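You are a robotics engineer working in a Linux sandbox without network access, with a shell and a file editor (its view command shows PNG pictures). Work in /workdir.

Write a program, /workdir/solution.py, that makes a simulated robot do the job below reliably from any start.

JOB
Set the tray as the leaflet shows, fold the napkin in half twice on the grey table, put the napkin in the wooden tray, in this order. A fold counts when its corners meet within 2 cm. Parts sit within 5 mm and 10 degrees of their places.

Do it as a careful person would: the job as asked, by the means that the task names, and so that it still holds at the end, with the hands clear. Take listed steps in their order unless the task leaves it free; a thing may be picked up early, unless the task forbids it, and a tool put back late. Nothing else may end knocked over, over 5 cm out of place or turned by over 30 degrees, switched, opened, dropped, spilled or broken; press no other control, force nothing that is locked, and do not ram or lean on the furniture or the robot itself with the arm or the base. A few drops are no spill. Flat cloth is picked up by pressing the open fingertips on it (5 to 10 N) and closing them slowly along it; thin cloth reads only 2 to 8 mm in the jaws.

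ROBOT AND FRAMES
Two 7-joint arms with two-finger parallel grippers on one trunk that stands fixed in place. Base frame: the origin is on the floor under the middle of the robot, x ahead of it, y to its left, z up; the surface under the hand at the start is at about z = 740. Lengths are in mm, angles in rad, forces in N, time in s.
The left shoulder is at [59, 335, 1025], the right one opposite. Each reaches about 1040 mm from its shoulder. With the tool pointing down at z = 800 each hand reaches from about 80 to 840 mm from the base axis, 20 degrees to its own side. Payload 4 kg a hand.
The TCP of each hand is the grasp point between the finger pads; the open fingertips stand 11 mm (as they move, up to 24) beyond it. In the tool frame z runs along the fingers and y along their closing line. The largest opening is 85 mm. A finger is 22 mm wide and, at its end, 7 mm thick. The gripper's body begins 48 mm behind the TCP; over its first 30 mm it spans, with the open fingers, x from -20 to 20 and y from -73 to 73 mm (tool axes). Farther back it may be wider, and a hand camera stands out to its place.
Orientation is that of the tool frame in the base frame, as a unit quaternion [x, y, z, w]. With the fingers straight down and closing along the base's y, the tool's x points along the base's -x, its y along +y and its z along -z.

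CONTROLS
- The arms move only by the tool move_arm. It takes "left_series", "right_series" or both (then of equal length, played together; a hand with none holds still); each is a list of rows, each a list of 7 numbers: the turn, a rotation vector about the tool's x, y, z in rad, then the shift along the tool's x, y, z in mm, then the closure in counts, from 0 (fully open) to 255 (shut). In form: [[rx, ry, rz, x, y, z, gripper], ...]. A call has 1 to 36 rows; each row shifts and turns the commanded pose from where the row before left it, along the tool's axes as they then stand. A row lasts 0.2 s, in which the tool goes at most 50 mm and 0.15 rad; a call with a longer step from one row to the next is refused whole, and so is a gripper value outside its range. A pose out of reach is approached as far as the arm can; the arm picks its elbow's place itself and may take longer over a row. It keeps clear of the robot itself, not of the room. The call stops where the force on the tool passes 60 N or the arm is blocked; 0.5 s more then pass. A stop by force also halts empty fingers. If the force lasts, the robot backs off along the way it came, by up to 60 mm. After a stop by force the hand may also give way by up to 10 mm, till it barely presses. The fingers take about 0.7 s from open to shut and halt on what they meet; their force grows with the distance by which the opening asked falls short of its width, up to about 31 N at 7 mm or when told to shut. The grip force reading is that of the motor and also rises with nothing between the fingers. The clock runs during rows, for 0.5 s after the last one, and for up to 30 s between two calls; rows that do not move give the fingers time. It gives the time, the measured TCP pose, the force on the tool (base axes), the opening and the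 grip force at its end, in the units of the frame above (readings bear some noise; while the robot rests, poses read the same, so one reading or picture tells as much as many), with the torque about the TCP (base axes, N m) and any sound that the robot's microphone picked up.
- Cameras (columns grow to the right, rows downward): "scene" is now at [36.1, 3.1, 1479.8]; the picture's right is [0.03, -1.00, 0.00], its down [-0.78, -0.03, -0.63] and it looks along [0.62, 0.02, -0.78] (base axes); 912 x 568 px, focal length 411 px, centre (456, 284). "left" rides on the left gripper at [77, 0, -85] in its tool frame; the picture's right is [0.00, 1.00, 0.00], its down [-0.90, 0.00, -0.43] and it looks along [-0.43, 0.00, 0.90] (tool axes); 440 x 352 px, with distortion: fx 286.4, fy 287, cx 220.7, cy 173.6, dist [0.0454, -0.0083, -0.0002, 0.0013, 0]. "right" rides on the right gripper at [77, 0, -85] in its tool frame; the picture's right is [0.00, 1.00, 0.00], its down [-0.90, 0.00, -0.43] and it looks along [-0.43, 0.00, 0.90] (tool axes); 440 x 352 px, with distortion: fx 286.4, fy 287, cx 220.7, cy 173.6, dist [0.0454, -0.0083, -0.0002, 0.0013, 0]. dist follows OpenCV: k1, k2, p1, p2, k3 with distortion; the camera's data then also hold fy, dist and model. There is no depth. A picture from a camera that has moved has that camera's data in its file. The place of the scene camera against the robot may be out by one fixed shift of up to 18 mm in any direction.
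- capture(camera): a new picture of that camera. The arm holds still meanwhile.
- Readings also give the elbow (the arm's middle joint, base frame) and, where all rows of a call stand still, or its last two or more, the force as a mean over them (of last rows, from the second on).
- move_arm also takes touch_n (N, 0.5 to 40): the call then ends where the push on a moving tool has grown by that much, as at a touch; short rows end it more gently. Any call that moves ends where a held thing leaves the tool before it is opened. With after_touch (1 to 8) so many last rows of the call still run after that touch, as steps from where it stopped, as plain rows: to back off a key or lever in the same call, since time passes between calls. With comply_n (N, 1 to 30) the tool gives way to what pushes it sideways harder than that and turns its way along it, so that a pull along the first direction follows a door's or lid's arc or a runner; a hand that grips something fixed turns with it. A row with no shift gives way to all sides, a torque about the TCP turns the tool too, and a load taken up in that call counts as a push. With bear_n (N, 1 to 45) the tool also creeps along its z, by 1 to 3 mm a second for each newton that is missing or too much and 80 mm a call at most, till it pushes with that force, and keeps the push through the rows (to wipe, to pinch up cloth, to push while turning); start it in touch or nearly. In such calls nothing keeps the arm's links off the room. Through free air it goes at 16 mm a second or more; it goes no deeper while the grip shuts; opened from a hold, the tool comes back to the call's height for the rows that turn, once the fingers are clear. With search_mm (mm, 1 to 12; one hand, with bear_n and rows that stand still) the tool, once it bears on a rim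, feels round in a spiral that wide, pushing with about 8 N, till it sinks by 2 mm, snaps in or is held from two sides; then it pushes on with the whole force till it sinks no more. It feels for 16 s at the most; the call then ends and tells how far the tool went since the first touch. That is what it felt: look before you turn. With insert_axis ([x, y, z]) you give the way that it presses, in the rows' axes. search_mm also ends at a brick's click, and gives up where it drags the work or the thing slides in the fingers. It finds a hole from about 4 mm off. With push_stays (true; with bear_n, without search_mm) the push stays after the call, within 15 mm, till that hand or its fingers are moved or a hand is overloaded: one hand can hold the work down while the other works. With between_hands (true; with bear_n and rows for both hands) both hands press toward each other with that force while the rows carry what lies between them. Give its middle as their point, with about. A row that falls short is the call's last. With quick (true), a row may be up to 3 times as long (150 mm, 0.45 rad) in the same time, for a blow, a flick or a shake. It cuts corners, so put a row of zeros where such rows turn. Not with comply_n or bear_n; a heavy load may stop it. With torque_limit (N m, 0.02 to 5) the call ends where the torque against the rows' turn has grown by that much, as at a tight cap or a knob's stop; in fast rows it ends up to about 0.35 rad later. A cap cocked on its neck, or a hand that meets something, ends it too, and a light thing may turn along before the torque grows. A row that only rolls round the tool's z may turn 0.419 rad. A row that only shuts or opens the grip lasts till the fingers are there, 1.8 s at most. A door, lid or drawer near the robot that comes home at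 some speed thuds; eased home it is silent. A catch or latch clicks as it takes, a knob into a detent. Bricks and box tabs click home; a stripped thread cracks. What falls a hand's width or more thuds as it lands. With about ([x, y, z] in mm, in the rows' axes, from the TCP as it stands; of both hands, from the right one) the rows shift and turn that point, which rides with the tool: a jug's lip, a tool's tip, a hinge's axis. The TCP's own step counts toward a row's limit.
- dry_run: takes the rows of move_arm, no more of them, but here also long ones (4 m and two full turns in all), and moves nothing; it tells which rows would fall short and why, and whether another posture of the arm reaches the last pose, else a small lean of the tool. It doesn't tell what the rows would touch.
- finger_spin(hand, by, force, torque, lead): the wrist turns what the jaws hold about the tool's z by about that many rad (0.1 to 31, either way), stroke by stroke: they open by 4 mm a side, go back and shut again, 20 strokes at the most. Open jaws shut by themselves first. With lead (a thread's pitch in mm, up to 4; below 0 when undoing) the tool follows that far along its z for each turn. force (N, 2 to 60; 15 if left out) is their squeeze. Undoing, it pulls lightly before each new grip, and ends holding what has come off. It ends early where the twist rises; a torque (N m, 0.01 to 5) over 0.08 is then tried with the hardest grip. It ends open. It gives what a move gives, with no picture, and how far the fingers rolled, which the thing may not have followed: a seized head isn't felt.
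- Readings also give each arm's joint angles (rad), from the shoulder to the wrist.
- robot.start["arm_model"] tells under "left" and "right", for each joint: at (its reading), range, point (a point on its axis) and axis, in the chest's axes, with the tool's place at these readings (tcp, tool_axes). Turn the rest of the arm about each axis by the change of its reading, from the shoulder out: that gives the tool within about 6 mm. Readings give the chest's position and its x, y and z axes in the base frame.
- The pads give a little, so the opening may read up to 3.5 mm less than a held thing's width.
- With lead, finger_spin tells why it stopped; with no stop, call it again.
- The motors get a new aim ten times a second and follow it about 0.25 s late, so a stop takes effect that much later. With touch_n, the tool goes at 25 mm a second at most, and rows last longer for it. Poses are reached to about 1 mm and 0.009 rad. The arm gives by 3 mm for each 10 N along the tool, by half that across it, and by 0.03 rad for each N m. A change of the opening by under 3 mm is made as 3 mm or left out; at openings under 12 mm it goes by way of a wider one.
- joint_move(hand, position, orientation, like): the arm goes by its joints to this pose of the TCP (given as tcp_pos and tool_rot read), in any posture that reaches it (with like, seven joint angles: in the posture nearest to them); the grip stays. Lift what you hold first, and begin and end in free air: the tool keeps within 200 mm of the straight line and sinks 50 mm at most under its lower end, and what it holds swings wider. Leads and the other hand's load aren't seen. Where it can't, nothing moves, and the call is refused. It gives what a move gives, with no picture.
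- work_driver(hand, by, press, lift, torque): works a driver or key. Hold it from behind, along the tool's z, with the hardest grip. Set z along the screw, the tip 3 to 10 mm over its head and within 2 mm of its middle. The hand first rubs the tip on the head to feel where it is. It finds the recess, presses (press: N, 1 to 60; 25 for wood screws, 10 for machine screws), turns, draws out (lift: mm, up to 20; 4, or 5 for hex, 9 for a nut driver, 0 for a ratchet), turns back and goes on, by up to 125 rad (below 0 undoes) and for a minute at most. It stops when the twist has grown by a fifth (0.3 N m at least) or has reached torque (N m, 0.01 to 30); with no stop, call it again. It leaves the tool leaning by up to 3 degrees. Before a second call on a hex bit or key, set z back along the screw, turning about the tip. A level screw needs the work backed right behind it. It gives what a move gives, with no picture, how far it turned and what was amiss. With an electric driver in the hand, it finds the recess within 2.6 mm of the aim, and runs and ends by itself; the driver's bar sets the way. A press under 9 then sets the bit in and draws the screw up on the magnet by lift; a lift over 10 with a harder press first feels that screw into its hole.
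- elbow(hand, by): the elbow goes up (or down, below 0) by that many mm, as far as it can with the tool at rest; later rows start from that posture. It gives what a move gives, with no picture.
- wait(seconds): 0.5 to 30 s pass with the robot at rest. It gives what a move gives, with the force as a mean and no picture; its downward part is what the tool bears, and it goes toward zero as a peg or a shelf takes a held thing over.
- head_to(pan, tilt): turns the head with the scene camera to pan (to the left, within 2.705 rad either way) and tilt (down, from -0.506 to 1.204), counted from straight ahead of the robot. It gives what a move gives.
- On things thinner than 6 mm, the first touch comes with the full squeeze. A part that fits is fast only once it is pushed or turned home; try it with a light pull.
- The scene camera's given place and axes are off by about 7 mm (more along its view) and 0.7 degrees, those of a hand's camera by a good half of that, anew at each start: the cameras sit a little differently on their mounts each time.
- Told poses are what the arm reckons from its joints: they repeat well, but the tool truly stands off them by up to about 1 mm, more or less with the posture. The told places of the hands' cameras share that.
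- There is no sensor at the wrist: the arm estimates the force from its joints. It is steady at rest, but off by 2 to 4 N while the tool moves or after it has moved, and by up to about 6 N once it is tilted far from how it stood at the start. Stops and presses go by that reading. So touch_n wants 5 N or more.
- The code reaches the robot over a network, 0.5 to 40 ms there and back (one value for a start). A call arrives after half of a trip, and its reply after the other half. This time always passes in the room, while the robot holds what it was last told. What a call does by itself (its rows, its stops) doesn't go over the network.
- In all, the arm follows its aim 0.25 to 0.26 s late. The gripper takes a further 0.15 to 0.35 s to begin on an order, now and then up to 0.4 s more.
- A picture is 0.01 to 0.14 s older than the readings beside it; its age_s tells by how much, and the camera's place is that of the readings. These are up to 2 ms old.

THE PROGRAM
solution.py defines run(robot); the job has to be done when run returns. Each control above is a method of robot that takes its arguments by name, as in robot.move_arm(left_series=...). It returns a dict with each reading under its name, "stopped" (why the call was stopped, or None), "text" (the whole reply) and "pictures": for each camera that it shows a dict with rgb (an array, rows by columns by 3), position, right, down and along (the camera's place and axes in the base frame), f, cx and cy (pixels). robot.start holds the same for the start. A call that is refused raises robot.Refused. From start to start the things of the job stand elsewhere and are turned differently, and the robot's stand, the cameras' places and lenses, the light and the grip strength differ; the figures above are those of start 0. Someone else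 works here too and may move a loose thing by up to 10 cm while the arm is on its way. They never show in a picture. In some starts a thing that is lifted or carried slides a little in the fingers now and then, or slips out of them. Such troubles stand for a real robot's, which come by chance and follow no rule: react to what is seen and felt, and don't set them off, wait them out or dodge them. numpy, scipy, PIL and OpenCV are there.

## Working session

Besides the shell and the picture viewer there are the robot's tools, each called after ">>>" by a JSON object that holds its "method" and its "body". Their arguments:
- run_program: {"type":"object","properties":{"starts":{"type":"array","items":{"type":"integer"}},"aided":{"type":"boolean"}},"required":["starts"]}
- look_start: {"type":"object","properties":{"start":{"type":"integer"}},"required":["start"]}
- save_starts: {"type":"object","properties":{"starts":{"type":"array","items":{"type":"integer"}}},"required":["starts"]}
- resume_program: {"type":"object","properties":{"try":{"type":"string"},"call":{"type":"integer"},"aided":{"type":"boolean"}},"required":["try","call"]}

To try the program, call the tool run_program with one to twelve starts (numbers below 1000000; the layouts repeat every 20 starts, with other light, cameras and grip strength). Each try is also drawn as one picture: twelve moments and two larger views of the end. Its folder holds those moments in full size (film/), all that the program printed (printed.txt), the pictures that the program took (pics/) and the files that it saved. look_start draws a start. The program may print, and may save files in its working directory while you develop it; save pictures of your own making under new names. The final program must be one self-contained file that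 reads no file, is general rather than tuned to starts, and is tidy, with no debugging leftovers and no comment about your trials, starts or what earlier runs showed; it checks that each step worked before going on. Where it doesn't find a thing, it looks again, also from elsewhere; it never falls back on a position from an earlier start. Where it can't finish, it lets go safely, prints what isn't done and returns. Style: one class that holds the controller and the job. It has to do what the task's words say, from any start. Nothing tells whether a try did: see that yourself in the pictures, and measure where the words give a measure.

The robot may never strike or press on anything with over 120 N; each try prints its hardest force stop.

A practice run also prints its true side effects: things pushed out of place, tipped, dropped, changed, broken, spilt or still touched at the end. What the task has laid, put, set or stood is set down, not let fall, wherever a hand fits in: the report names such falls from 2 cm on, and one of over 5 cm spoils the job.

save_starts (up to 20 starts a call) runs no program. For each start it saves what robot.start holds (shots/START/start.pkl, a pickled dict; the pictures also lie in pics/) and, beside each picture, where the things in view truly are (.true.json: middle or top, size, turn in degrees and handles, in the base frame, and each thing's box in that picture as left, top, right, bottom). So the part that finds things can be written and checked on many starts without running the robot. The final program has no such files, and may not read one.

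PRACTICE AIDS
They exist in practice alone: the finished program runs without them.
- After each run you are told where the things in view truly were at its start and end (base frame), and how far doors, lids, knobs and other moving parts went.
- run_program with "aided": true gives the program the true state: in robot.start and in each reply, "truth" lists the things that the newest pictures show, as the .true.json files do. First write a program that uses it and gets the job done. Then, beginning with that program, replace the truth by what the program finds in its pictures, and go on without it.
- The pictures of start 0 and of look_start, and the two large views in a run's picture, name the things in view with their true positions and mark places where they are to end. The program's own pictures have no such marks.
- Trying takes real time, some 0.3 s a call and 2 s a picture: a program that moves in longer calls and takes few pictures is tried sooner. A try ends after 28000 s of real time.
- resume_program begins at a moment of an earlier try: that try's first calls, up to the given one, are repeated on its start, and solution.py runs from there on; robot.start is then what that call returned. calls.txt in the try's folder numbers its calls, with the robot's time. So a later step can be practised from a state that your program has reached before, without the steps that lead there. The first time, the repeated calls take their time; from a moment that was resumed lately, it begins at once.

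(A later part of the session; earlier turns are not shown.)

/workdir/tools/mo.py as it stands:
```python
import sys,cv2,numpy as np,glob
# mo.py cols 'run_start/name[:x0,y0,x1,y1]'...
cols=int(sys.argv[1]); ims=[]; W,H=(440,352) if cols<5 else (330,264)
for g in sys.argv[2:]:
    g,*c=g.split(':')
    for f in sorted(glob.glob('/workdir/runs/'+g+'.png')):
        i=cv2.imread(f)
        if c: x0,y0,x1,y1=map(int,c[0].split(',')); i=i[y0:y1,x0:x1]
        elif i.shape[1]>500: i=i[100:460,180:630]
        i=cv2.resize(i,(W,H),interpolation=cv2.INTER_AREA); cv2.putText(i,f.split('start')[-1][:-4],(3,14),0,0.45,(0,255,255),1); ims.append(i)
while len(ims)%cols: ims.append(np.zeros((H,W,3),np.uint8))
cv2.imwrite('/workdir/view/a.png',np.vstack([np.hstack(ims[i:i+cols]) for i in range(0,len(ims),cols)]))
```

>>> {"method": "run_program", "body": {"starts": [184,185,186,187,188,189,190,191], "aided": true}}

```text
start 184: the program ran to its end; ended at 281 s after 109 calls; force stops 0; side effects: none; picture: runs/047_start184/film.png
truly, at the start (base frame, mm): breakfast tray middle [572.0, -165.0, 751.0], turned -84.0 degrees; egg cup middle [310.0, -127.0, 758.0], turned 23.0 degrees; boiled egg middle [369.0, 46.0, 772.0], turned 89.0 degrees; egg cup middle [399.0, -145.0, 758.0], turned 91.0 degrees; boiled egg middle [289.0, 62.0, 768.0], turned -154.0 degrees; egg spoon middle [369.0, -223.0, 748.0], turned -90.0 degrees; egg spoon middle [355.0, -280.0, 748.0], turned -89.0 degrees; salt pot middle [351.0, -337.0, 768.0], turned 45.0 degrees; pepper pot middle [273.0, -414.0, 768.0], turned 68.0 degrees; mustard pot middle [370.0, -398.0, 757.0], turned 17.0 degrees; mustard lid middle [305.0, 192.0, 754.0], turned 4.0 degrees; napkin middle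 [570.0, 256.0, 740.0], its own corners [[405.0, 405.0, 741.0], [421.0, 103.0, 741.0], [725.0, 113.0, 741.0], [709.0, 415.0, 741.0]], 100% lying open; grey table top [597.0, 33.0, 740.0], turned 90.0 degrees; wooden tray top [564.0, -86.0, 748.0], turned -84.0 degrees; pulp holder middle [368.0, 9.0, 749.0], turned 89.0 degrees; breakfast leaflet middle [828.0, -180.0, 873.0], turned -91.0 degrees
truly, at the end (base frame, mm): breakfast tray middle [572.0, -165.0, 751.0], turned -84.0 degrees; egg cup middle [310.0, -127.0, 758.0], turned 23.0 degrees; boiled egg middle [582.0, -226.0, 780.0], turned 39.0 degrees; egg cup middle [399.0, -145.0, 758.0], turned 91.0 degrees; boiled egg middle [508.0, -235.0, 780.0], turned 146.0 degrees; egg spoon middle [369.0, -223.0, 748.0], turned -90.0 degrees; egg spoon middle [355.0, -280.0, 748.0], turned -89.0 degrees; salt pot middle [351.0, -337.0, 768.0], turned 45.0 degrees; pepper pot middle [273.0, -414.0, 768.0], turned 68.0 degrees; mustard pot middle [370.0, -398.0, 757.0], turned 17.0 degrees; mustard lid middle [590.0, -299.0, 772.0], turned -61.0 degrees; napkin middle [559.0, -84.0, 752.0], its own corners [[484.0, -10.0, 749.0], [486.0, -10.0, 749.0], [492.0, -16.0, 749.0], [495.0, -17.0, 748.0]], 26% lying open; grey table top [597.0, 33.0, 740.0], turned 90.0 degrees; wooden tray top [564.0, -86.0, 748.0], turned -84.0 degrees; breakfast leaflet middle [828.0, -180.0, 873.0], turned -91.0 degrees

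start 185: the program ran to its end; ended at 325 s after 135 calls; force stops 0; side effects: none; picture: runs/047_start185/film.png
truly, at the start (base frame, mm): breakfast tray middle [644.0, -90.0, 751.0], turned 87.0 degrees; egg cup middle [410.0, -52.0, 758.0], turned 84.0 degrees; boiled egg middle [449.0, 97.0, 772.0], turned 69.0 degrees; egg cup middle [481.0, -54.0, 758.0], turned 90.0 degrees; boiled egg middle [412.0, 276.0, 768.0], turned -155.0 degrees; egg spoon middle [445.0, -116.0, 748.0], turned -92.0 degrees; egg spoon middle [436.0, -166.0, 748.0], turned -96.0 degrees; salt pot middle [449.0, -222.0, 768.0], turned 5.0 degrees; pepper pot middle [387.0, -270.0, 768.0], turned -178.0 degrees; mustard pot middle [452.0, -294.0, 757.0], turned -106.0 degrees; mustard lid middle [411.0, 200.0, 754.0], turned -10.0 degrees; napkin middle [635.0, 379.0, 740.0], its own corners [[461.0, 516.0, 741.0], [497.0, 216.0, 741.0], [799.0, 247.0, 741.0], [763.0, 547.0, 741.0]], 100% lying open; grey table top [697.0, 134.0, 740.0], turned 90.0 degrees; wooden tray top [640.0, -170.0, 748.0], turned 87.0 degrees; pulp holder middle [436.0, 62.0, 749.0], turned 69.0 degrees; breakfast leaflet middle [914.0, 35.0, 873.0], turned -93.0 degrees
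truly, at the end (base frame, mm): breakfast tray middle [644.0, -91.0, 751.0], turned 87.0 degrees; egg cup middle [410.0, -52.0, 758.0], turned 84.0 degrees; boiled egg middle [647.0, -28.0, 780.0], turned 21.0 degrees; egg cup middle [481.0, -54.0, 758.0], turned 90.0 degrees; boiled egg middle [369.0, 361.0, 761.0], turned -153.0 degrees; egg spoon middle [445.0, -116.0, 748.0], turned -92.0 degrees; egg spoon middle [436.0, -166.0, 748.0], turned -96.0 degrees; salt pot middle [449.0, -222.0, 768.0], turned 5.0 degrees; pepper pot middle [387.0, -270.0, 768.0], turned -178.0 degrees; mustard pot middle [452.0, -294.0, 757.0], turned -106.0 degrees; mustard lid middle [651.0, 44.0, 772.0], turned -67.0 degrees; napkin middle [637.0, -175.0, 752.0], its own corners [[577.0, -89.0, 750.0], [570.0, -89.0, 749.0], [590.0, -92.0, 749.0], [593.0, -95.0, 748.0]], 27% lying open; grey table top [697.0, 134.0, 740.0], turned 90.0 degrees; wooden tray top [640.0, -170.0, 748.0], turned 87.0 degrees

start 186: the program ran to its end; ended at 295 s after 126 calls; force stops 0; side effects: none; picture: runs/047_start186/film.png
truly, at the start (base frame, mm): breakfast tray middle [580.0, -93.0, 751.0], turned 93.0 degrees; egg cup middle [398.0, -15.0, 758.0], turned 114.0 degrees; boiled egg middle [313.0, 108.0, 772.0], turned 85.0 degrees; egg cup middle [374.0, -98.0, 758.0], turned 99.0 degrees; boiled egg middle [306.0, 34.0, 772.0], turned 85.0 degrees; egg spoon middle [320.0, -165.0, 748.0], turned -84.0 degrees; egg spoon middle [323.0, -381.0, 748.0], turned 171.0 degrees; salt pot middle [334.0, -277.0, 768.0], turned -170.0 degrees; pepper pot middle [419.0, -211.0, 768.0], turned -90.0 degrees; mustard pot middle [393.0, -312.0, 757.0], turned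 60.0 degrees; mustard lid middle [308.0, 180.0, 754.0], turned -77.0 degrees; napkin middle [512.0, 347.0, 740.0], its own corners [[354.0, 503.0, 741.0], [357.0, 200.0, 741.0], [661.0, 197.0, 741.0], [658.0, 500.0, 741.0]], 100% lying open; grey table top [597.0, 84.0, 740.0], turned 90.0 degrees; wooden tray top [584.0, -173.0, 748.0], turned 93.0 degrees; pulp holder middle [310.0, 71.0, 749.0], turned 85.0 degrees
truly, at the end (base frame, mm): breakfast tray middle [580.0, -93.0, 751.0], turned 93.0 degrees; egg cup middle [398.0, -15.0, 758.0], turned 114.0 degrees; boiled egg middle [575.0, -31.0, 780.0], turned 19.0 degrees; egg cup middle [374.0, -98.0, 758.0], turned 99.0 degrees; boiled egg middle [306.0, 34.0, 772.0], turned 85.0 degrees; egg spoon middle [320.0, -165.0, 748.0], turned -84.0 degrees; egg spoon middle [323.0, -381.0, 748.0], turned 171.0 degrees; salt pot middle [334.0, -277.0, 768.0], turned -170.0 degrees; pepper pot middle [419.0, -211.0, 768.0], turned -90.0 degrees; mustard pot middle [393.0, -312.0, 757.0], turned 60.0 degrees; mustard lid middle [575.0, 41.0, 772.0], turned -139.0 degrees; napkin middle [581.0, -174.0, 752.0], its own corners [[510.0, -93.0, 750.0], [509.0, -92.0, 749.0], [519.0, -103.0, 750.0], [523.0, -105.0, 749.0]], 27% lying open; grey table top [597.0, 84.0, 740.0], turned 90.0 degrees; wooden tray top [584.0, -173.0, 748.0], turned 93.0 degrees; breakfast leaflet middle [827.0, -98.0, 873.0], turned -92.0 degrees

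start 187: the program ran to its end; ended at 301 s after 118 calls; force stops 0; side effects: none; picture: runs/047_start187/film.png
truly, at the start (base frame, mm): breakfast tray middle [738.0, -137.0, 751.0], turned -88.0 degrees; egg cup middle [564.0, -81.0, 758.0], turned 61.0 degrees; boiled egg middle [480.0, 39.0, 772.0], turned 93.0 degrees; egg cup middle [471.0, -121.0, 758.0], turned 69.0 degrees; boiled egg middle [484.0, -35.0, 772.0], turned 93.0 degrees; egg spoon middle [493.0, -193.0, 748.0], turned -94.0 degrees; egg spoon middle [516.0, -247.0, 748.0], turned -89.0 degrees; salt pot middle [565.0, -369.0, 768.0], turned -133.0 degrees; pepper pot middle [497.0, -316.0, 768.0], turned 82.0 degrees; mustard pot middle [500.0, -376.0, 757.0], turned -2.0 degrees; mustard lid middle [459.0, 127.0, 754.0], turned -15.0 degrees; napkin middle [716.0, 256.0, 740.0], its own corners [[586.0, 436.0, 741.0], [538.0, 137.0, 741.0], [838.0, 84.0, 741.0], [885.0, 382.0, 741.0]], 100% lying open; grey table top [747.0, 34.0, 740.0], turned 90.0 degrees; wooden tray top [736.0, -57.0, 748.0], turned -88.0 degrees; pulp holder middle [482.0, 2.0, 749.0], turned 93.0 degrees
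truly, at the end (base frame, mm): breakfast tray middle [739.0, -139.0, 751.0], turned -88.0 degrees; egg cup middle [564.0, -81.0, 758.0], turned 61.0 degrees; boiled egg middle [744.0, -200.0, 780.0], turned 52.0 degrees; egg cup middle [471.0, -121.0, 758.0], turned 69.0 degrees; boiled egg middle [484.0, -35.0, 772.0], turned 93.0 degrees; egg spoon middle [493.0, -193.0, 748.0], turned -94.0 degrees; egg spoon middle [516.0, -247.0, 748.0], turned -89.0 degrees; salt pot middle [565.0, -369.0, 768.0], turned -133.0 degrees; pepper pot middle [497.0, -316.0, 768.0], turned 82.0 degrees; mustard pot middle [500.0, -376.0, 757.0], turned -2.0 degrees; mustard lid middle [745.0, -273.0, 772.0], turned -65.0 degrees; napkin middle [733.0, -59.0, 751.0], its own corners [[670.0, 27.0, 749.0], [670.0, 21.0, 749.0], [663.0, 9.0, 750.0], [665.0, 9.0, 749.0]], 27% lying open; grey table top [747.0, 34.0, 740.0], turned 90.0 degrees; wooden tray top [736.0, -59.0, 748.0], turned -88.0 degrees; breakfast leaflet middle [974.0, -165.0, 873.0], turned -91.0 degrees

start 188: the program ran to its end; ended at 290 s after 120 calls; force stops 0; side effects: none; picture: runs/047_start188/film.png
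truly, at the start (base frame, mm): breakfast tray middle [635.0, -83.0, 751.0], turned -87.0 degrees; egg cup middle [359.0, -103.0, 758.0], turned 90.0 degrees; boiled egg middle [372.0, 47.0, 772.0], turned 110.0 degrees; egg cup middle [437.0, -108.0, 758.0], turned 85.0 degrees; boiled egg middle [397.0, -23.0, 772.0], turned 110.0 degrees; egg spoon middle [410.0, -165.0, 748.0], turned -93.0 degrees; egg spoon middle [346.0, -247.0, 748.0], turned 22.0 degrees; salt pot middle [433.0, -264.0, 768.0], turned 97.0 degrees; pepper pot middle [520.0, -342.0, 768.0], turned -120.0 degrees; mustard pot middle [360.0, -338.0, 757.0], turned -166.0 degrees; mustard lid middle [342.0, 256.0, 754.0], turned -36.0 degrees; napkin middle [562.0, 340.0, 740.0], its own corners [[389.0, 479.0, 741.0], [422.0, 179.0, 741.0], [725.0, 207.0, 741.0], [691.0, 507.0, 741.0]], 100% lying open; grey table top [647.0, 84.0, 740.0], turned 90.0 degrees; wooden tray top [630.0, -3.0, 748.0], turned -87.0 degrees; pulp holder middle [385.0, 12.0, 749.0], turned 110.0 degrees; breakfast leaflet middle [876.0, -116.0, 873.0], turned -90.0 degrees
truly, at the end (base frame, mm): breakfast tray middle [635.0, -83.0, 751.0], turned -87.0 degrees; egg cup middle [359.0, -103.0, 758.0], turned 90.0 degrees; boiled egg middle [642.0, -146.0, 780.0], turned 53.0 degrees; egg cup middle [437.0, -108.0, 758.0], turned 85.0 degrees; boiled egg middle [397.0, -23.0, 772.0], turned 110.0 degrees; egg spoon middle [410.0, -165.0, 748.0], turned -93.0 degrees; egg spoon middle [346.0, -247.0, 748.0], turned 22.0 degrees; salt pot middle [433.0, -264.0, 768.0], turned 97.0 degrees; pepper pot middle [520.0, -342.0, 768.0], turned -120.0 degrees; mustard pot middle [360.0, -338.0, 757.0], turned -166.0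 degrees; mustard lid middle [646.0, -216.0, 772.0], turned -101.0 degrees; napkin middle [639.0, -8.0, 755.0], its own corners [[560.0, 79.0, 749.0], [565.0, 77.0, 749.0], [566.0, 63.0, 752.0], [721.0, 78.0, 754.0]], 33% lying open; grey table top [647.0, 84.0, 740.0], turned 90.0 degrees; wooden tray top [630.0, -3.0, 748.0], turned -87.0 degrees; breakfast leaflet middle [876.0, -116.0, 873.0], turned -90.0 degrees
Not done: putting the napkin in the tray (the napkin does not lie neatly in the tray).

start 189: the program ran to its end; ended at 306 s after 115 calls; force stops 0; side effects: none; picture: runs/047_start189/film.png
truly, at the start (base frame, mm): breakfast tray middle [732.0, -153.0, 751.0], turned -92.0 degrees; egg cup middle [449.0, -112.0, 758.0], turned -99.0 degrees; boiled egg middle [538.0, 18.0, 772.0], turned 94.0 degrees; egg cup middle [558.0, -134.0, 758.0], turned 99.0 degrees; boiled egg middle [543.0, -56.0, 772.0], turned 94.0 degrees; egg spoon middle [519.0, -205.0, 748.0], turned -99.0 degrees; egg spoon middle [494.0, -260.0, 748.0], turned -90.0 degrees; salt pot middle [466.0, -349.0, 768.0], turned -73.0 degrees; pepper pot middle [473.0, -405.0, 768.0], turned -174.0 degrees; mustard pot middle [570.0, -339.0, 757.0], turned -60.0 degrees; mustard lid middle [474.0, 97.0, 754.0], turned -102.0 degrees; napkin middle [697.0, 264.0, 740.0], its own corners [[605.0, 465.0, 741.0], [501.0, 181.0, 741.0], [784.0, 72.0, 741.0], [887.0, 356.0, 741.0]], 100% lying open; grey table top [747.0, 34.0, 740.0], turned 90.0 degrees; wooden tray top [735.0, -73.0, 748.0], turned -92.0 degrees; pulp holder middle [541.0, -19.0, 749.0], turned 94.0 degrees
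truly, at the end (base frame, mm): breakfast tray middle [732.0, -153.0, 751.0], turned -92.0 degrees; egg cup middle [449.0, -112.0, 758.0], turned -99.0 degrees; boiled egg middle [732.0, -217.0, 780.0], turned 57.0 degrees; egg cup middle [558.0, -134.0, 758.0], turned 99.0 degrees; boiled egg middle [543.0, -56.0, 772.0], turned 94.0 degrees; egg spoon middle [519.0, -205.0, 748.0], turned -99.0 degrees; egg spoon middle [494.0, -260.0, 748.0], turned -90.0 degrees; salt pot middle [466.0, -349.0, 768.0], turned -73.0 degrees; pepper pot middle [473.0, -405.0, 768.0], turned -174.0 degrees; mustard pot middle [570.0, -339.0, 757.0], turned -60.0 degrees; mustard lid middle [730.0, -287.0, 772.0], turned -148.0 degrees; napkin middle [736.0, -73.0, 751.0], its own corners [[673.0, 10.0, 750.0], [667.0, 2.0, 750.0], [664.0, -3.0, 750.0], [668.0, -4.0, 749.0]], 27% lying open; grey table top [747.0, 34.0, 740.0], turned 90.0 degrees; wooden tray top [735.0, -73.0, 748.0], turned -92.0 degrees; breakfast leaflet middle [977.0, -152.0, 873.0], turned -91.0 degrees

start 190: the program ran to its end; ended at 327 s after 133 calls; force stops 0; side effects: none; picture: runs/047_start190/film.png
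truly, at the start (base frame, mm): breakfast tray middle [565.0, -252.0, 751.0], turned -87.0 degrees; egg cup middle [305.0, -129.0, 758.0], turned 85.0 degrees; boiled egg middle [323.0, 38.0, 772.0], turned 117.0 degrees; egg cup middle [389.0, -147.0, 758.0], turned 82.0 degrees; boiled egg middle [357.0, -28.0, 772.0], turned 117.0 degrees; egg spoon middle [323.0, -211.0, 748.0], turned -97.0 degrees; egg spoon middle [324.0, -263.0, 748.0], turned -89.0 degrees; salt pot middle [266.0, -346.0, 768.0], turned 148.0 degrees; pepper pot middle [339.0, -336.0, 768.0], turned -153.0 degrees; mustard pot middle [394.0, -398.0, 757.0], turned 138.0 degrees; mustard lid middle [491.0, 25.0, 754.0], turned -176.0 degrees; napkin middle [532.0, 280.0, 740.0], its own corners [[361.0, 422.0, 741.0], [390.0, 121.0, 741.0], [693.0, 144.0, 741.0], [664.0, 445.0, 741.0]], 100% lying open; grey table top [597.0, 34.0, 740.0], turned 90.0 degrees; wooden tray top [561.0, -172.0, 748.0], turned -87.0 degrees; pulp holder middle [340.0, 5.0, 749.0], turned 117.0 degrees
truly, at the end (base frame, mm): breakfast tray middle [565.0, -252.0, 751.0], turned -87.0 degrees; egg cup middle [305.0, -129.0, 758.0], turned 85.0 degrees; boiled egg middle [568.0, -315.0, 780.0], turned 67.0 degrees; egg cup middle [389.0, -147.0, 758.0], turned 82.0 degrees; boiled egg middle [357.0, -28.0, 772.0], turned 117.0 degrees; egg spoon middle [323.0, -211.0, 748.0], turned -97.0 degrees; egg spoon middle [324.0, -263.0, 748.0], turned -89.0 degrees; salt pot middle [266.0, -346.0, 768.0], turned 148.0 degrees; pepper pot middle [339.0, -336.0, 768.0], turned -153.0 degrees; mustard pot middle [394.0, -398.0, 757.0], turned 138.0 degrees; mustard lid middle [574.0, -388.0, 772.0], turned 143.0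 degrees; napkin middle [561.0, -175.0, 752.0], its own corners [[486.0, -101.0, 749.0], [483.0, -103.0, 749.0], [499.0, -101.0, 749.0], [501.0, -103.0, 749.0]], 27% lying open; grey table top [597.0, 34.0, 740.0], turned 90.0 degrees; wooden tray top [561.0, -172.0, 748.0], turned -87.0 degrees; breakfast leaflet middle [830.0, -83.0, 873.0], turned -91.0 degrees

start 191: the program ran to its end; ended at 280 s after 111 calls; force stops 0; side effects: none; picture: runs/047_start191/film.png
truly, at the start (base frame, mm): breakfast tray middle [612.0, -140.0, 751.0], turned -97.0 degrees; egg cup middle [347.0, -126.0, 758.0], turned 89.0 degrees; boiled egg middle [404.0, 36.0, 772.0], turned 81.0 degrees; egg cup middle [426.0, -120.0, 758.0], turned 74.0 degrees; boiled egg middle [392.0, -37.0, 772.0], turned 81.0 degrees; egg spoon middle [368.0, -216.0, 748.0], turned -96.0 degrees; egg spoon middle [399.0, -262.0, 748.0], turned -92.0 degrees; salt pot middle [415.0, -378.0, 768.0], turned -39.0 degrees; pepper pot middle [329.0, -402.0, 768.0], turned 175.0 degrees; mustard pot middle [341.0, -324.0, 757.0], turned -32.0 degrees; mustard lid middle [350.0, 147.0, 754.0], turned -135.0 degrees; napkin middle [577.0, 242.0, 740.0], its own corners [[417.0, 396.0, 741.0], [424.0, 94.0, 741.0], [727.0, 94.0, 741.0], [721.0, 397.0, 741.0]], 100% lying open; grey table top [647.0, 34.0, 740.0], turned 90.0 degrees; wooden tray top [621.0, -60.0, 748.0], turned -97.0 degrees; pulp holder middle [398.0, 0.0, 749.0], turned 81.0 degrees; breakfast leaflet middle [870.0, -178.0, 873.0], turned -90.0 degrees
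truly, at the end (base frame, mm): breakfast tray middle [612.0, -140.0, 751.0], turned -97.0 degrees; egg cup middle [347.0, -126.0, 758.0], turned 89.0 degrees; boiled egg middle [609.0, -200.0, 780.0], turned 34.0 degrees; egg cup middle [426.0, -120.0, 758.0], turned 74.0 degrees; boiled egg middle [392.0, -37.0, 772.0], turned 81.0 degrees; egg spoon middle [368.0, -216.0, 748.0], turned -96.0 degrees; egg spoon middle [399.0, -262.0, 748.0], turned -92.0 degrees; salt pot middle [415.0, -378.0, 768.0], turned -39.0 degrees; pepper pot middle [329.0, -402.0, 768.0], turned 175.0 degrees; mustard pot middle [341.0, -324.0, 757.0], turned -32.0 degrees; mustard lid middle [599.0, -272.0, 772.0], turned 168.0 degrees; napkin middle [618.0, -56.0, 751.0], its own corners [[560.0, 32.0, 751.0], [560.0, 28.0, 750.0], [558.0, 25.0, 750.0], [562.0, 24.0, 749.0]], 27% lying open; grey table top [647.0, 34.0, 740.0], turned 90.0 degrees; wooden tray top [621.0, -60.0, 748.0], turned -97.0 degrees; breakfast leaflet middle [870.0, -178.0, 873.0], turned -90.0 degrees
```

```bash
cd /workdir; ls; ls src exp tools; wc -l src/*; cat tools/mk2.sh; cat exp/v.py; cat tools/fl.sh; cat tools/fm.sh
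```

```text
__pycache__
exp
pics
runs
shots
solution.py
src
start0
tools
view
exp:
cal2.py
d1.py
e1.py
e10.py
e11.py
e12.py
e13.py
e14.py
e15.py
e2.py
e3.py
e4.py
e5.py
e6.py
e7.py
e8.py
e9.py
j.py
kin.py
kin2.py
n1.py
n2.py
n3.py
n4.py
nb.py
nb_old.py
nm.py
v.py

src:
a_head.py
b_motion.py
c_vision.py
d_tray.py
dev.py
e_napkin.py
final.txt
z_tail.py

tools:
base.py
cl.sh
cloth.py
crop.py
det.py
edge.py
fix030.pkl
fl.sh
fm.sh
hang.py
jay.py
logs.sh
mk.sh
mk2.sh
mk3.sh
mo.py
mont.py
nl.sh
off.py
pat.py
rect.py
rn.sh
rs.sh
sheet.py
st.py
tl.sh
vis0.py
   172 src/a_head.py
   112 src/b_motion.py
   159 src/c_vision.py
   376 src/d_tray.py
   112 src/dev.py
   338 src/e_napkin.py
  1187 src/final.txt
    30 src/z_tail.py
  2486 total
#!/bin/bash
cd /workdir; cat src/[a-z]_*.py > src/final.txt; cat src/final.txt src/dev.py $1 > solution.py; python3 -m py_compile solution.py
ADV,HS,DY,BACK,ORDER=[(12,9,-8,18,1),(12,9,-8,18,2),(0,6,-8,18,2),(6,7,-12,18,2),(5,9,-16,18,0),(0,9,-18,18,0),(5,9,-8,18,0),(20,9,-12,22,2)][START%8]
log('N PAR',ADV,HS,DY,BACK,ORDER)
#!/bin/bash
for d in /workdir/runs/$1_*; do echo "${d##*start} $(grep -h PAR $d/log.txt | cut -c6-) | $(grep -E '^N p[0-9]' $d/log.txt | grep -v ' f0' | sed -E 's/^N p[0-9]+\+* (f[^ ]*) .*\] +([mM].*)/\1 \2/;s/^f[12] //' | uniq | tr '\n' '|') $(head -c 200 $d/printed.txt | sed 's/.*(/(/')"; grep -E "refused|SHORT|stopped.*(passed|blocked)|CRASH|MOVED (breakfast|pulp)|False|NOT" $d/log.txt | cut -c1-130|head -3; done
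#!/bin/bash
cd /workdir; A=""; B=""
for d in runs/$1_*; do n=${d##*/}; f=$(grep -E "^N p[0-9].* M[0-9]" $d/log.txt | head -1 | sed -E 's/N p([0-9]+).*/\1/'); g=$(grep -E "^N p[0-9].* M[0-9]" $d/log.txt | tail -1 | sed -E 's/N p([0-9]+).*/\1/'); [ -n "$f" ] && A="$A $(printf "$n/p%03d:125,10,355,194" $f)" && B="$B $(printf "$n/p%03d:105,15,335,199" $g)"; done
python3 tools/mo.py ${2:-6} $A $B
```

```bash
cd /workdir; cat src/a_head.py src/b_motion.py
```

```text
"""Set the breakfast tray, fold the napkin in half twice and lay it in the tray.

Lengths are in mm, angles in rad, forces in N; places are in the robot's base frame.
"""
from types import SimpleNamespace as Record

import cv2
import numpy as np
from scipy.ndimage import map_coordinates
from scipy.optimize import least_squares
from scipy.spatial.transform import Rotation

X, Y, Z = np.eye(3)
TABLE = 740.0

# The robot.
HANDS = ("left", "right")
SHOULDER = {"left": np.array([59, 335, 1025.0]), "right": np.array([59, -335, 1025.0])}
UPPER_ARM, FOREARM, HAND = 420.8, 314.3, 309.0
NEAREST, FARTHEST = 265.0, 712.0  # usable distances from shoulder to wrist
CAMERA_AT, CAMERA_AXIS = np.array([77, 0, -85.0]), np.array([-0.43, 0, 0.903])
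OPEN = 85.0


def unit(v):
    return np.asarray(v, float) / np.linalg.norm(v)


def flat(v):
    return np.array([v[0], v[1], 0.0])


def left_of(v):
    return np.array([-v[1], v[0], 0.0])


def heading(v):
    return np.arctan2(v[1], v[0])


def toward(angle):
    return np.array([np.cos(angle), np.sin(angle), 0.0])


def wrap(angle):
    return (angle + np.pi) % (2 * np.pi) - np.pi


def apart(a, b):
    """Level distance between points."""
    return np.linalg.norm(np.asarray(a)[..., :2] - np.asarray(b)[..., :2], axis=-1)


def grid(*axes):
    return np.stack(np.meshgrid(*axes, indexing="ij"), -1).reshape(-1, len(axes)).astype(float)


def tool(yaw, lean=0.0, side=0.0):
    """Tool axes: fingers down, camera toward yaw, leaning away from the camera and sideways."""
    c, s = np.cos(yaw), np.sin(yaw)
    return np.array([[c, s, 0], [s, -c, 0], [0, 0, -1]]) @ Rotation.from_rotvec([side, lean, 0]).as_matrix()


def tool_angles(axes):
    """Yaw, lean and side of these tool axes."""
    up = axes.T @ -Z
    axis = np.cross(up, Z)
    tilt = axis * np.arctan2(np.linalg.norm(axis), up[2]) / max(np.linalg.norm(axis), 1e-9)
    upright = axes @ Rotation.from_rotvec(-tilt).as_matrix()
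    return np.array([heading(upright[:, 0]), tilt[1], tilt[0]])


def tilted(axes, lean):
    """The axes with the wrist leant along a level vector, by its length."""
    return Rotation.from_rotvec(np.cross(Z, flat(lean))).as_matrix() @ axes


def pointing(direction, lean):
    """Tool axes with the fingers leaning out toward a direction, one of them above the other."""
    return tilted(tool(direction + np.pi / 2), -lean * toward(direction))


def fingertip(opening):
    """How far the fingertips stand beyond the TCP."""
    return np.sqrt(56.8 ** 2 - (37 - (OPEN - opening) / 2) ** 2) - 32


def ring(x, y, rx, ry, height, count=20):
    """Points of an ellipse, each as x, y, height and the angle of its outward normal."""
    a = np.arange(count) * 2 * np.pi / count
    normal = np.arctan2(rx * np.sin(a), ry * np.cos(a))
    return np.c_[x + rx * np.cos(a), y + ry * np.sin(a), np.full(count, height), normal]


def circles(*sizes):
    return np.vstack([np.zeros((0, 4))] + [ring(0, 0, r, r, height) for r, height in sizes])


def box(x, y, length, width, height, step=7, corner=3):
    """Points of a rectangle without its rounded corners, in the form that ring gives."""
    def spread(size):
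        return np.linspace(corner - size / 2, size / 2 - corner, max(2, round(size / step)))
    points = []
    for s in (-1, 1):
        points += [(x + t, y + s * width / 2, height, s * np.pi / 2) for t in spread(length)]
        points += [(x + s * length / 2, y + t, height, (1 - s) * np.pi / 2) for t in spread(width)]
    return np.array(points)


# The tray, in its own frame: x toward the insert, y toward the row of pots.
POT_PLACES = {"mustard pot": (150, 78.5), "pepper pot": (100, 78.5), "salt pot": (50, 78.5)}
CUP_PLACES = ((62, 2.3), (62, -71.8))
SPOON_PLACES = ((118, -32.8), (158, -32.8))
COMPARTMENT = (-80, 0)
TRAY_FLOOR, RECESS_FLOOR, INSERT_TOP, TRAY_RIM = 8.0, 12.0, 16.0, 22.0
LID_SEAT, EGG_SEAT, HOLDER_SEAT = 27.0, 16.0, 4.0  # heights above the foot of what bears them
RECESSES = np.vstack([ring(*at, 18, 18, INSERT_TOP, 24) for at in POT_PLACES.values()]
                     + [ring(*at, 24.5, 24.5, INSERT_TOP, 24) for at in CUP_PLACES]
                     + [box(*at, 27, 114, INSERT_TOP, corner=9) for at in SPOON_PLACES])

# How things look: rims are edges, body is the profile (radius, height) of a round thing, and
# the spots have the hue. Discs (x, radius) up to height stand for a thing as an obstacle.
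# It is gripped offset along its x, where it is width wide, with the fingertips at tips.
SHAPES = {
    "cup": Record(rims=circles((20.4, 35.5), (11, 15)), body=[(23, 35.5), (21, 0)], hue="blue",
                  spots=circles((18, 36)), discs=[(0, 24)], height=36, width=48, tips=20),
    "mustard": Record(rims=circles((17.4, 33.5), (14.1, 33.5)), body=[(17.4, 33.5), (15, 0)], hue="red",
                      spots=circles((12, 34)), discs=[(0, 17.5)], height=34, width=35, tips=17),
    "lid": Record(rims=np.vstack([ring(0, 0, 17.3, 17.3, 8, 32), ring(0, 0, 7, 7, 21, 8)]), hue="red",
                  spots=circles((12, 10)), discs=[(0, 17.5)], height=28, width=14, tips=13),
    "spoon": Record(rims=np.vstack([ring(37, 0, 15.5, 11, 6), box(-20.5, 0, 64, 12, 14)]), hue="yellow",
                    spots=box(-20.5, 0, 54, 4, 16), discs=[(-45, 8), (-30, 8), (-15, 8), (3, 8), (37, 14)],
                    height=16, width=12, tips=5, offset=-8),
    "egg": Record(rims=circles(), hue="grey", spots=circles((12, 40)),
                  body=[(7, 54.5), (12.5, 50), (17, 44), (20, 36), (21.5, 26), (20.3, 17), (17, 10), (12, 4)],
                  discs=[(0, 21.5)], height=56, width=43, tips=19.5),
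    "shaker": Record(rims=circles((11.1, 56)), body=[(11.1, 56), (15.5, 50), (15.7, 44), (14.5, 0)],
                     hue="grey", spots=circles((7, 57)), discs=[(0, 15)], height=57, width=30, tips=28),
    "holder": Record(rims=box(0, 0, 132, 60, 18, corner=10), hue="grey", spots=box(0, 0, 120, 50, 18, 30),
                     discs=[(x, 33) for x in (-42, -14, 14, 42)], height=18),
    "tray": Record(rims=np.vstack([RECESSES[::3], box(0, 0, 380, 230, TRAY_RIM - 3, 20, 20)]), hue="wood",
                   spots=box(0, 0, 320, 170, INSERT_TOP, 60, 20), height=TRAY_RIM,
                   discs=[]),
}
PART_COUNTS = {"cup": 2, "mustard": 1, "lid": 1, "spoon": 2, "egg": 2, "shaker": 2}
GOOD_MATCH = {"cup": 0.3, "mustard": 0.4, "lid": 0.42, "spoon": 0.4, "egg": 0.35, "shaker": 0.3}

# The napkin.
NAPKIN = 303.0  # length of a side
PINCH, PRESS = 45.0, 8.0  # opening and force for pinching up a tuck
OVERHANG = 26.0  # how far corners stand over the table's edge to be clamped
CLAMP_DEPTH = 28.0  # how far the fingertips pass them
CLAMP_HEADING, CLAMP_LEAN = np.pi / 2 - 0.2, 0.9


class BreakfastJob:
    """The controller and the job. A step that cannot be finished raises RuntimeError."""

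    def __init__(self, robot):
        self.robot = robot
        self.now = robot.start
        self.asked = dict.fromkeys(HANDS, OPEN)  # the opening last asked of each gripper
        self.mount = {camera: np.zeros(6) for camera in HANDS + ("scene",)}  # camera corrections
        self.grey = {}  # the table's colour in each camera
        self.front = None  # x of the table's front edge
        self.tray = None
        self.holder = None
        self.parts = []
        self.held = None
        self.napkin = None
        self.lane = None  # y from which on the table is free for the napkin

    # ------------------------------------------------------------------ motion

    def pose(self, hand):
        return (np.array(self.now[hand + "_tcp_pos"], float),
                Rotation.from_quat(self.now[hand + "_tool_rot"]).as_matrix())

    def opening(self, hand):
        return self.now[hand + "_gripper_width"]

    def waypoints(self, hand, way):
        """States (position, tool angles, opening) from the present one along the way.

        A waypoint is (position, axes, opening, least number of rows); what is None or left
        out stays. The yaw keeps within half a turn of the arm's direction, as the wrist does.
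        """
        last = [*self.pose(hand), self.asked[hand]]
        states = []
        for point in [()] + list(way):
            for i, value in enumerate(point[:3]):
                if value is not None:
                    last[i] = value
            angles, arm = tool_angles(last[1]), heading(last[0] - SHOULDER[hand])
            angles[0] = arm + wrap(angles[0] - arm)
            states.append(np.r_[last[0], angles, last[2]])
        return states

    def move(self, ways, step=25.0, turn=0.12, **options):
        """Moves each hand along its way, in step with the other. Tells why it stopped, if so."""
        states = {hand: self.waypoints(hand, way) for hand, way in ways.items()}
        rows = {hand: [] for hand in ways}
        for i, points in enumerate(zip(*ways.values())):
            changes = np.array([path[i + 1] - path[i] for path in states.values()])
            count = int(np.ceil(max(np.linalg.norm(changes[:, :3], axis=1).max() / step,
                                    np.linalg.norm(changes[:, 3:6], axis=1).max() / turn,
                                    *[point[3] if len(point) > 3 else 1 for point in points])))
            for hand, path in states.items():
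                between = np.linspace(path[i], path[i + 1], count + 1)
                for a, b in zip(between, between[1:]):
                    axes = tool(*a[3:6])
                    spin = Rotation.from_matrix(axes.T @ tool(*b[3:6])).as_rotvec()
                    closure = np.clip(3 * (OPEN - b[6]), 0, 255)
                    rows[hand].append(np.r_[spin, axes.T @ (b[:3] - a[:3]), closure].tolist())
        for hand, path in states.items():
            self.asked[hand] = path[-1][6]
        for i in range(0, len(next(iter(rows.values()))), 36):
            series = {hand + "_series": its[i:i + 36] for hand, its in rows.items()}
            self.now = self.robot.move_arm(**series, **options)
            if self.now["stopped"]:
                return self.now["stopped"]
        return None

    def go(self, hand, *way, **options):
        return self.move({hand: way}, **options)

    def grip(self, hand, opening):
        self.go(hand, (None, None, opening))

    @staticmethod
    def stretch(hand, position, axes):
        return np.linalg.norm(position - HAND * axes[:, 2] - SHOULDER[hand])

    @staticmethod
    def posture(hand, position, axes, most_twist):
        """Joint angles near this pose with the elbow straight above the arm's line.

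        The wrist bends the other way where the forearm would twist by more than most_twist.
        """
        wrist = position - HAND * axes[:, 2] - SHOULDER[hand]
        span = np.clip(np.linalg.norm(wrist), NEAREST - 20, UPPER_ARM + FOREARM - 2)
        arm, mirror = heading(wrist), 1 if hand == "right" else -1
        lift = (np.arctan2(np.hypot(*wrist[:2]), wrist[2])
                - np.arccos((UPPER_ARM ** 2 + span ** 2 - FOREARM ** 2) / (2 * UPPER_ARM * span)))
        bend = np.arccos((span ** 2 - UPPER_ARM ** 2 - FOREARM ** 2) / (2 * UPPER_ARM * FOREARM))
        rest = Rotation.from_euler("ZY", [arm, lift + bend]).inv() * Rotation.from_matrix(axes)
        twist, pitch, roll = rest.as_euler("ZYZ")
        if abs(twist) > most_twist:
            twist, pitch, roll = wrap(twist + np.pi), -pitch, roll + np.pi
        return np.array([mirror * arm, lift, 0, bend, -mirror * twist, pitch, mirror * wrap(np.pi - roll)])

    def travel(self, hand, position, axes, most_twist=2.2):
        """Takes a hand to a pose through the free air above everything on the table."""
        safe = TABLE + 155
        here = self.pose(hand)[0]
        if here[2] < safe - 5:
            self.go(hand, (flat(here) + safe * Z,), step=35)
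        above = flat(position) + max(position[2], safe) * Z
        try:
            self.now = self.robot.joint_move(hand=hand, position=above.tolist(),
                                             orientation=Rotation.from_matrix(axes).as_quat().tolist(),
                                             like=self.posture(hand, above, axes, most_twist).tolist())
            stopped = self.now["stopped"]
        except self.robot.Refused:
            stopped = self.go(hand, (above, axes), step=40)
        if not stopped and position[2] < safe:
            stopped = self.go(hand, (position, axes), step=35)
        if stopped:
            raise RuntimeError(f"the {hand} arm was stopped on its way: {stopped}")

    def park(self, hand):
        """Stretches the arm out high at its own side, clear of the other and of the head's view."""
        self.travel(hand, np.array([740, SHOULDER[hand][1], 1140]), tool(0, 0.95))

    def viewpoint(self, hand, target, distance, yaw=0.0, lean=0.3):
        """A pose in reach with the camera aimed at the target; yaw counts from the arm's direction."""
        outward = unit(flat(target - SHOULDER[hand]))
        for extra in sorted(np.arange(-0.8, 0.9, 0.04), key=abs):
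            axes = tilted(tool(heading(outward) + yaw, lean), -extra * outward)
            position = target - axes @ (CAMERA_AXIS * distance + CAMERA_AT)
            if NEAREST + 35 < self.stretch(hand, position, axes) < FARTHEST - 10:
                break
        return position, axes
```

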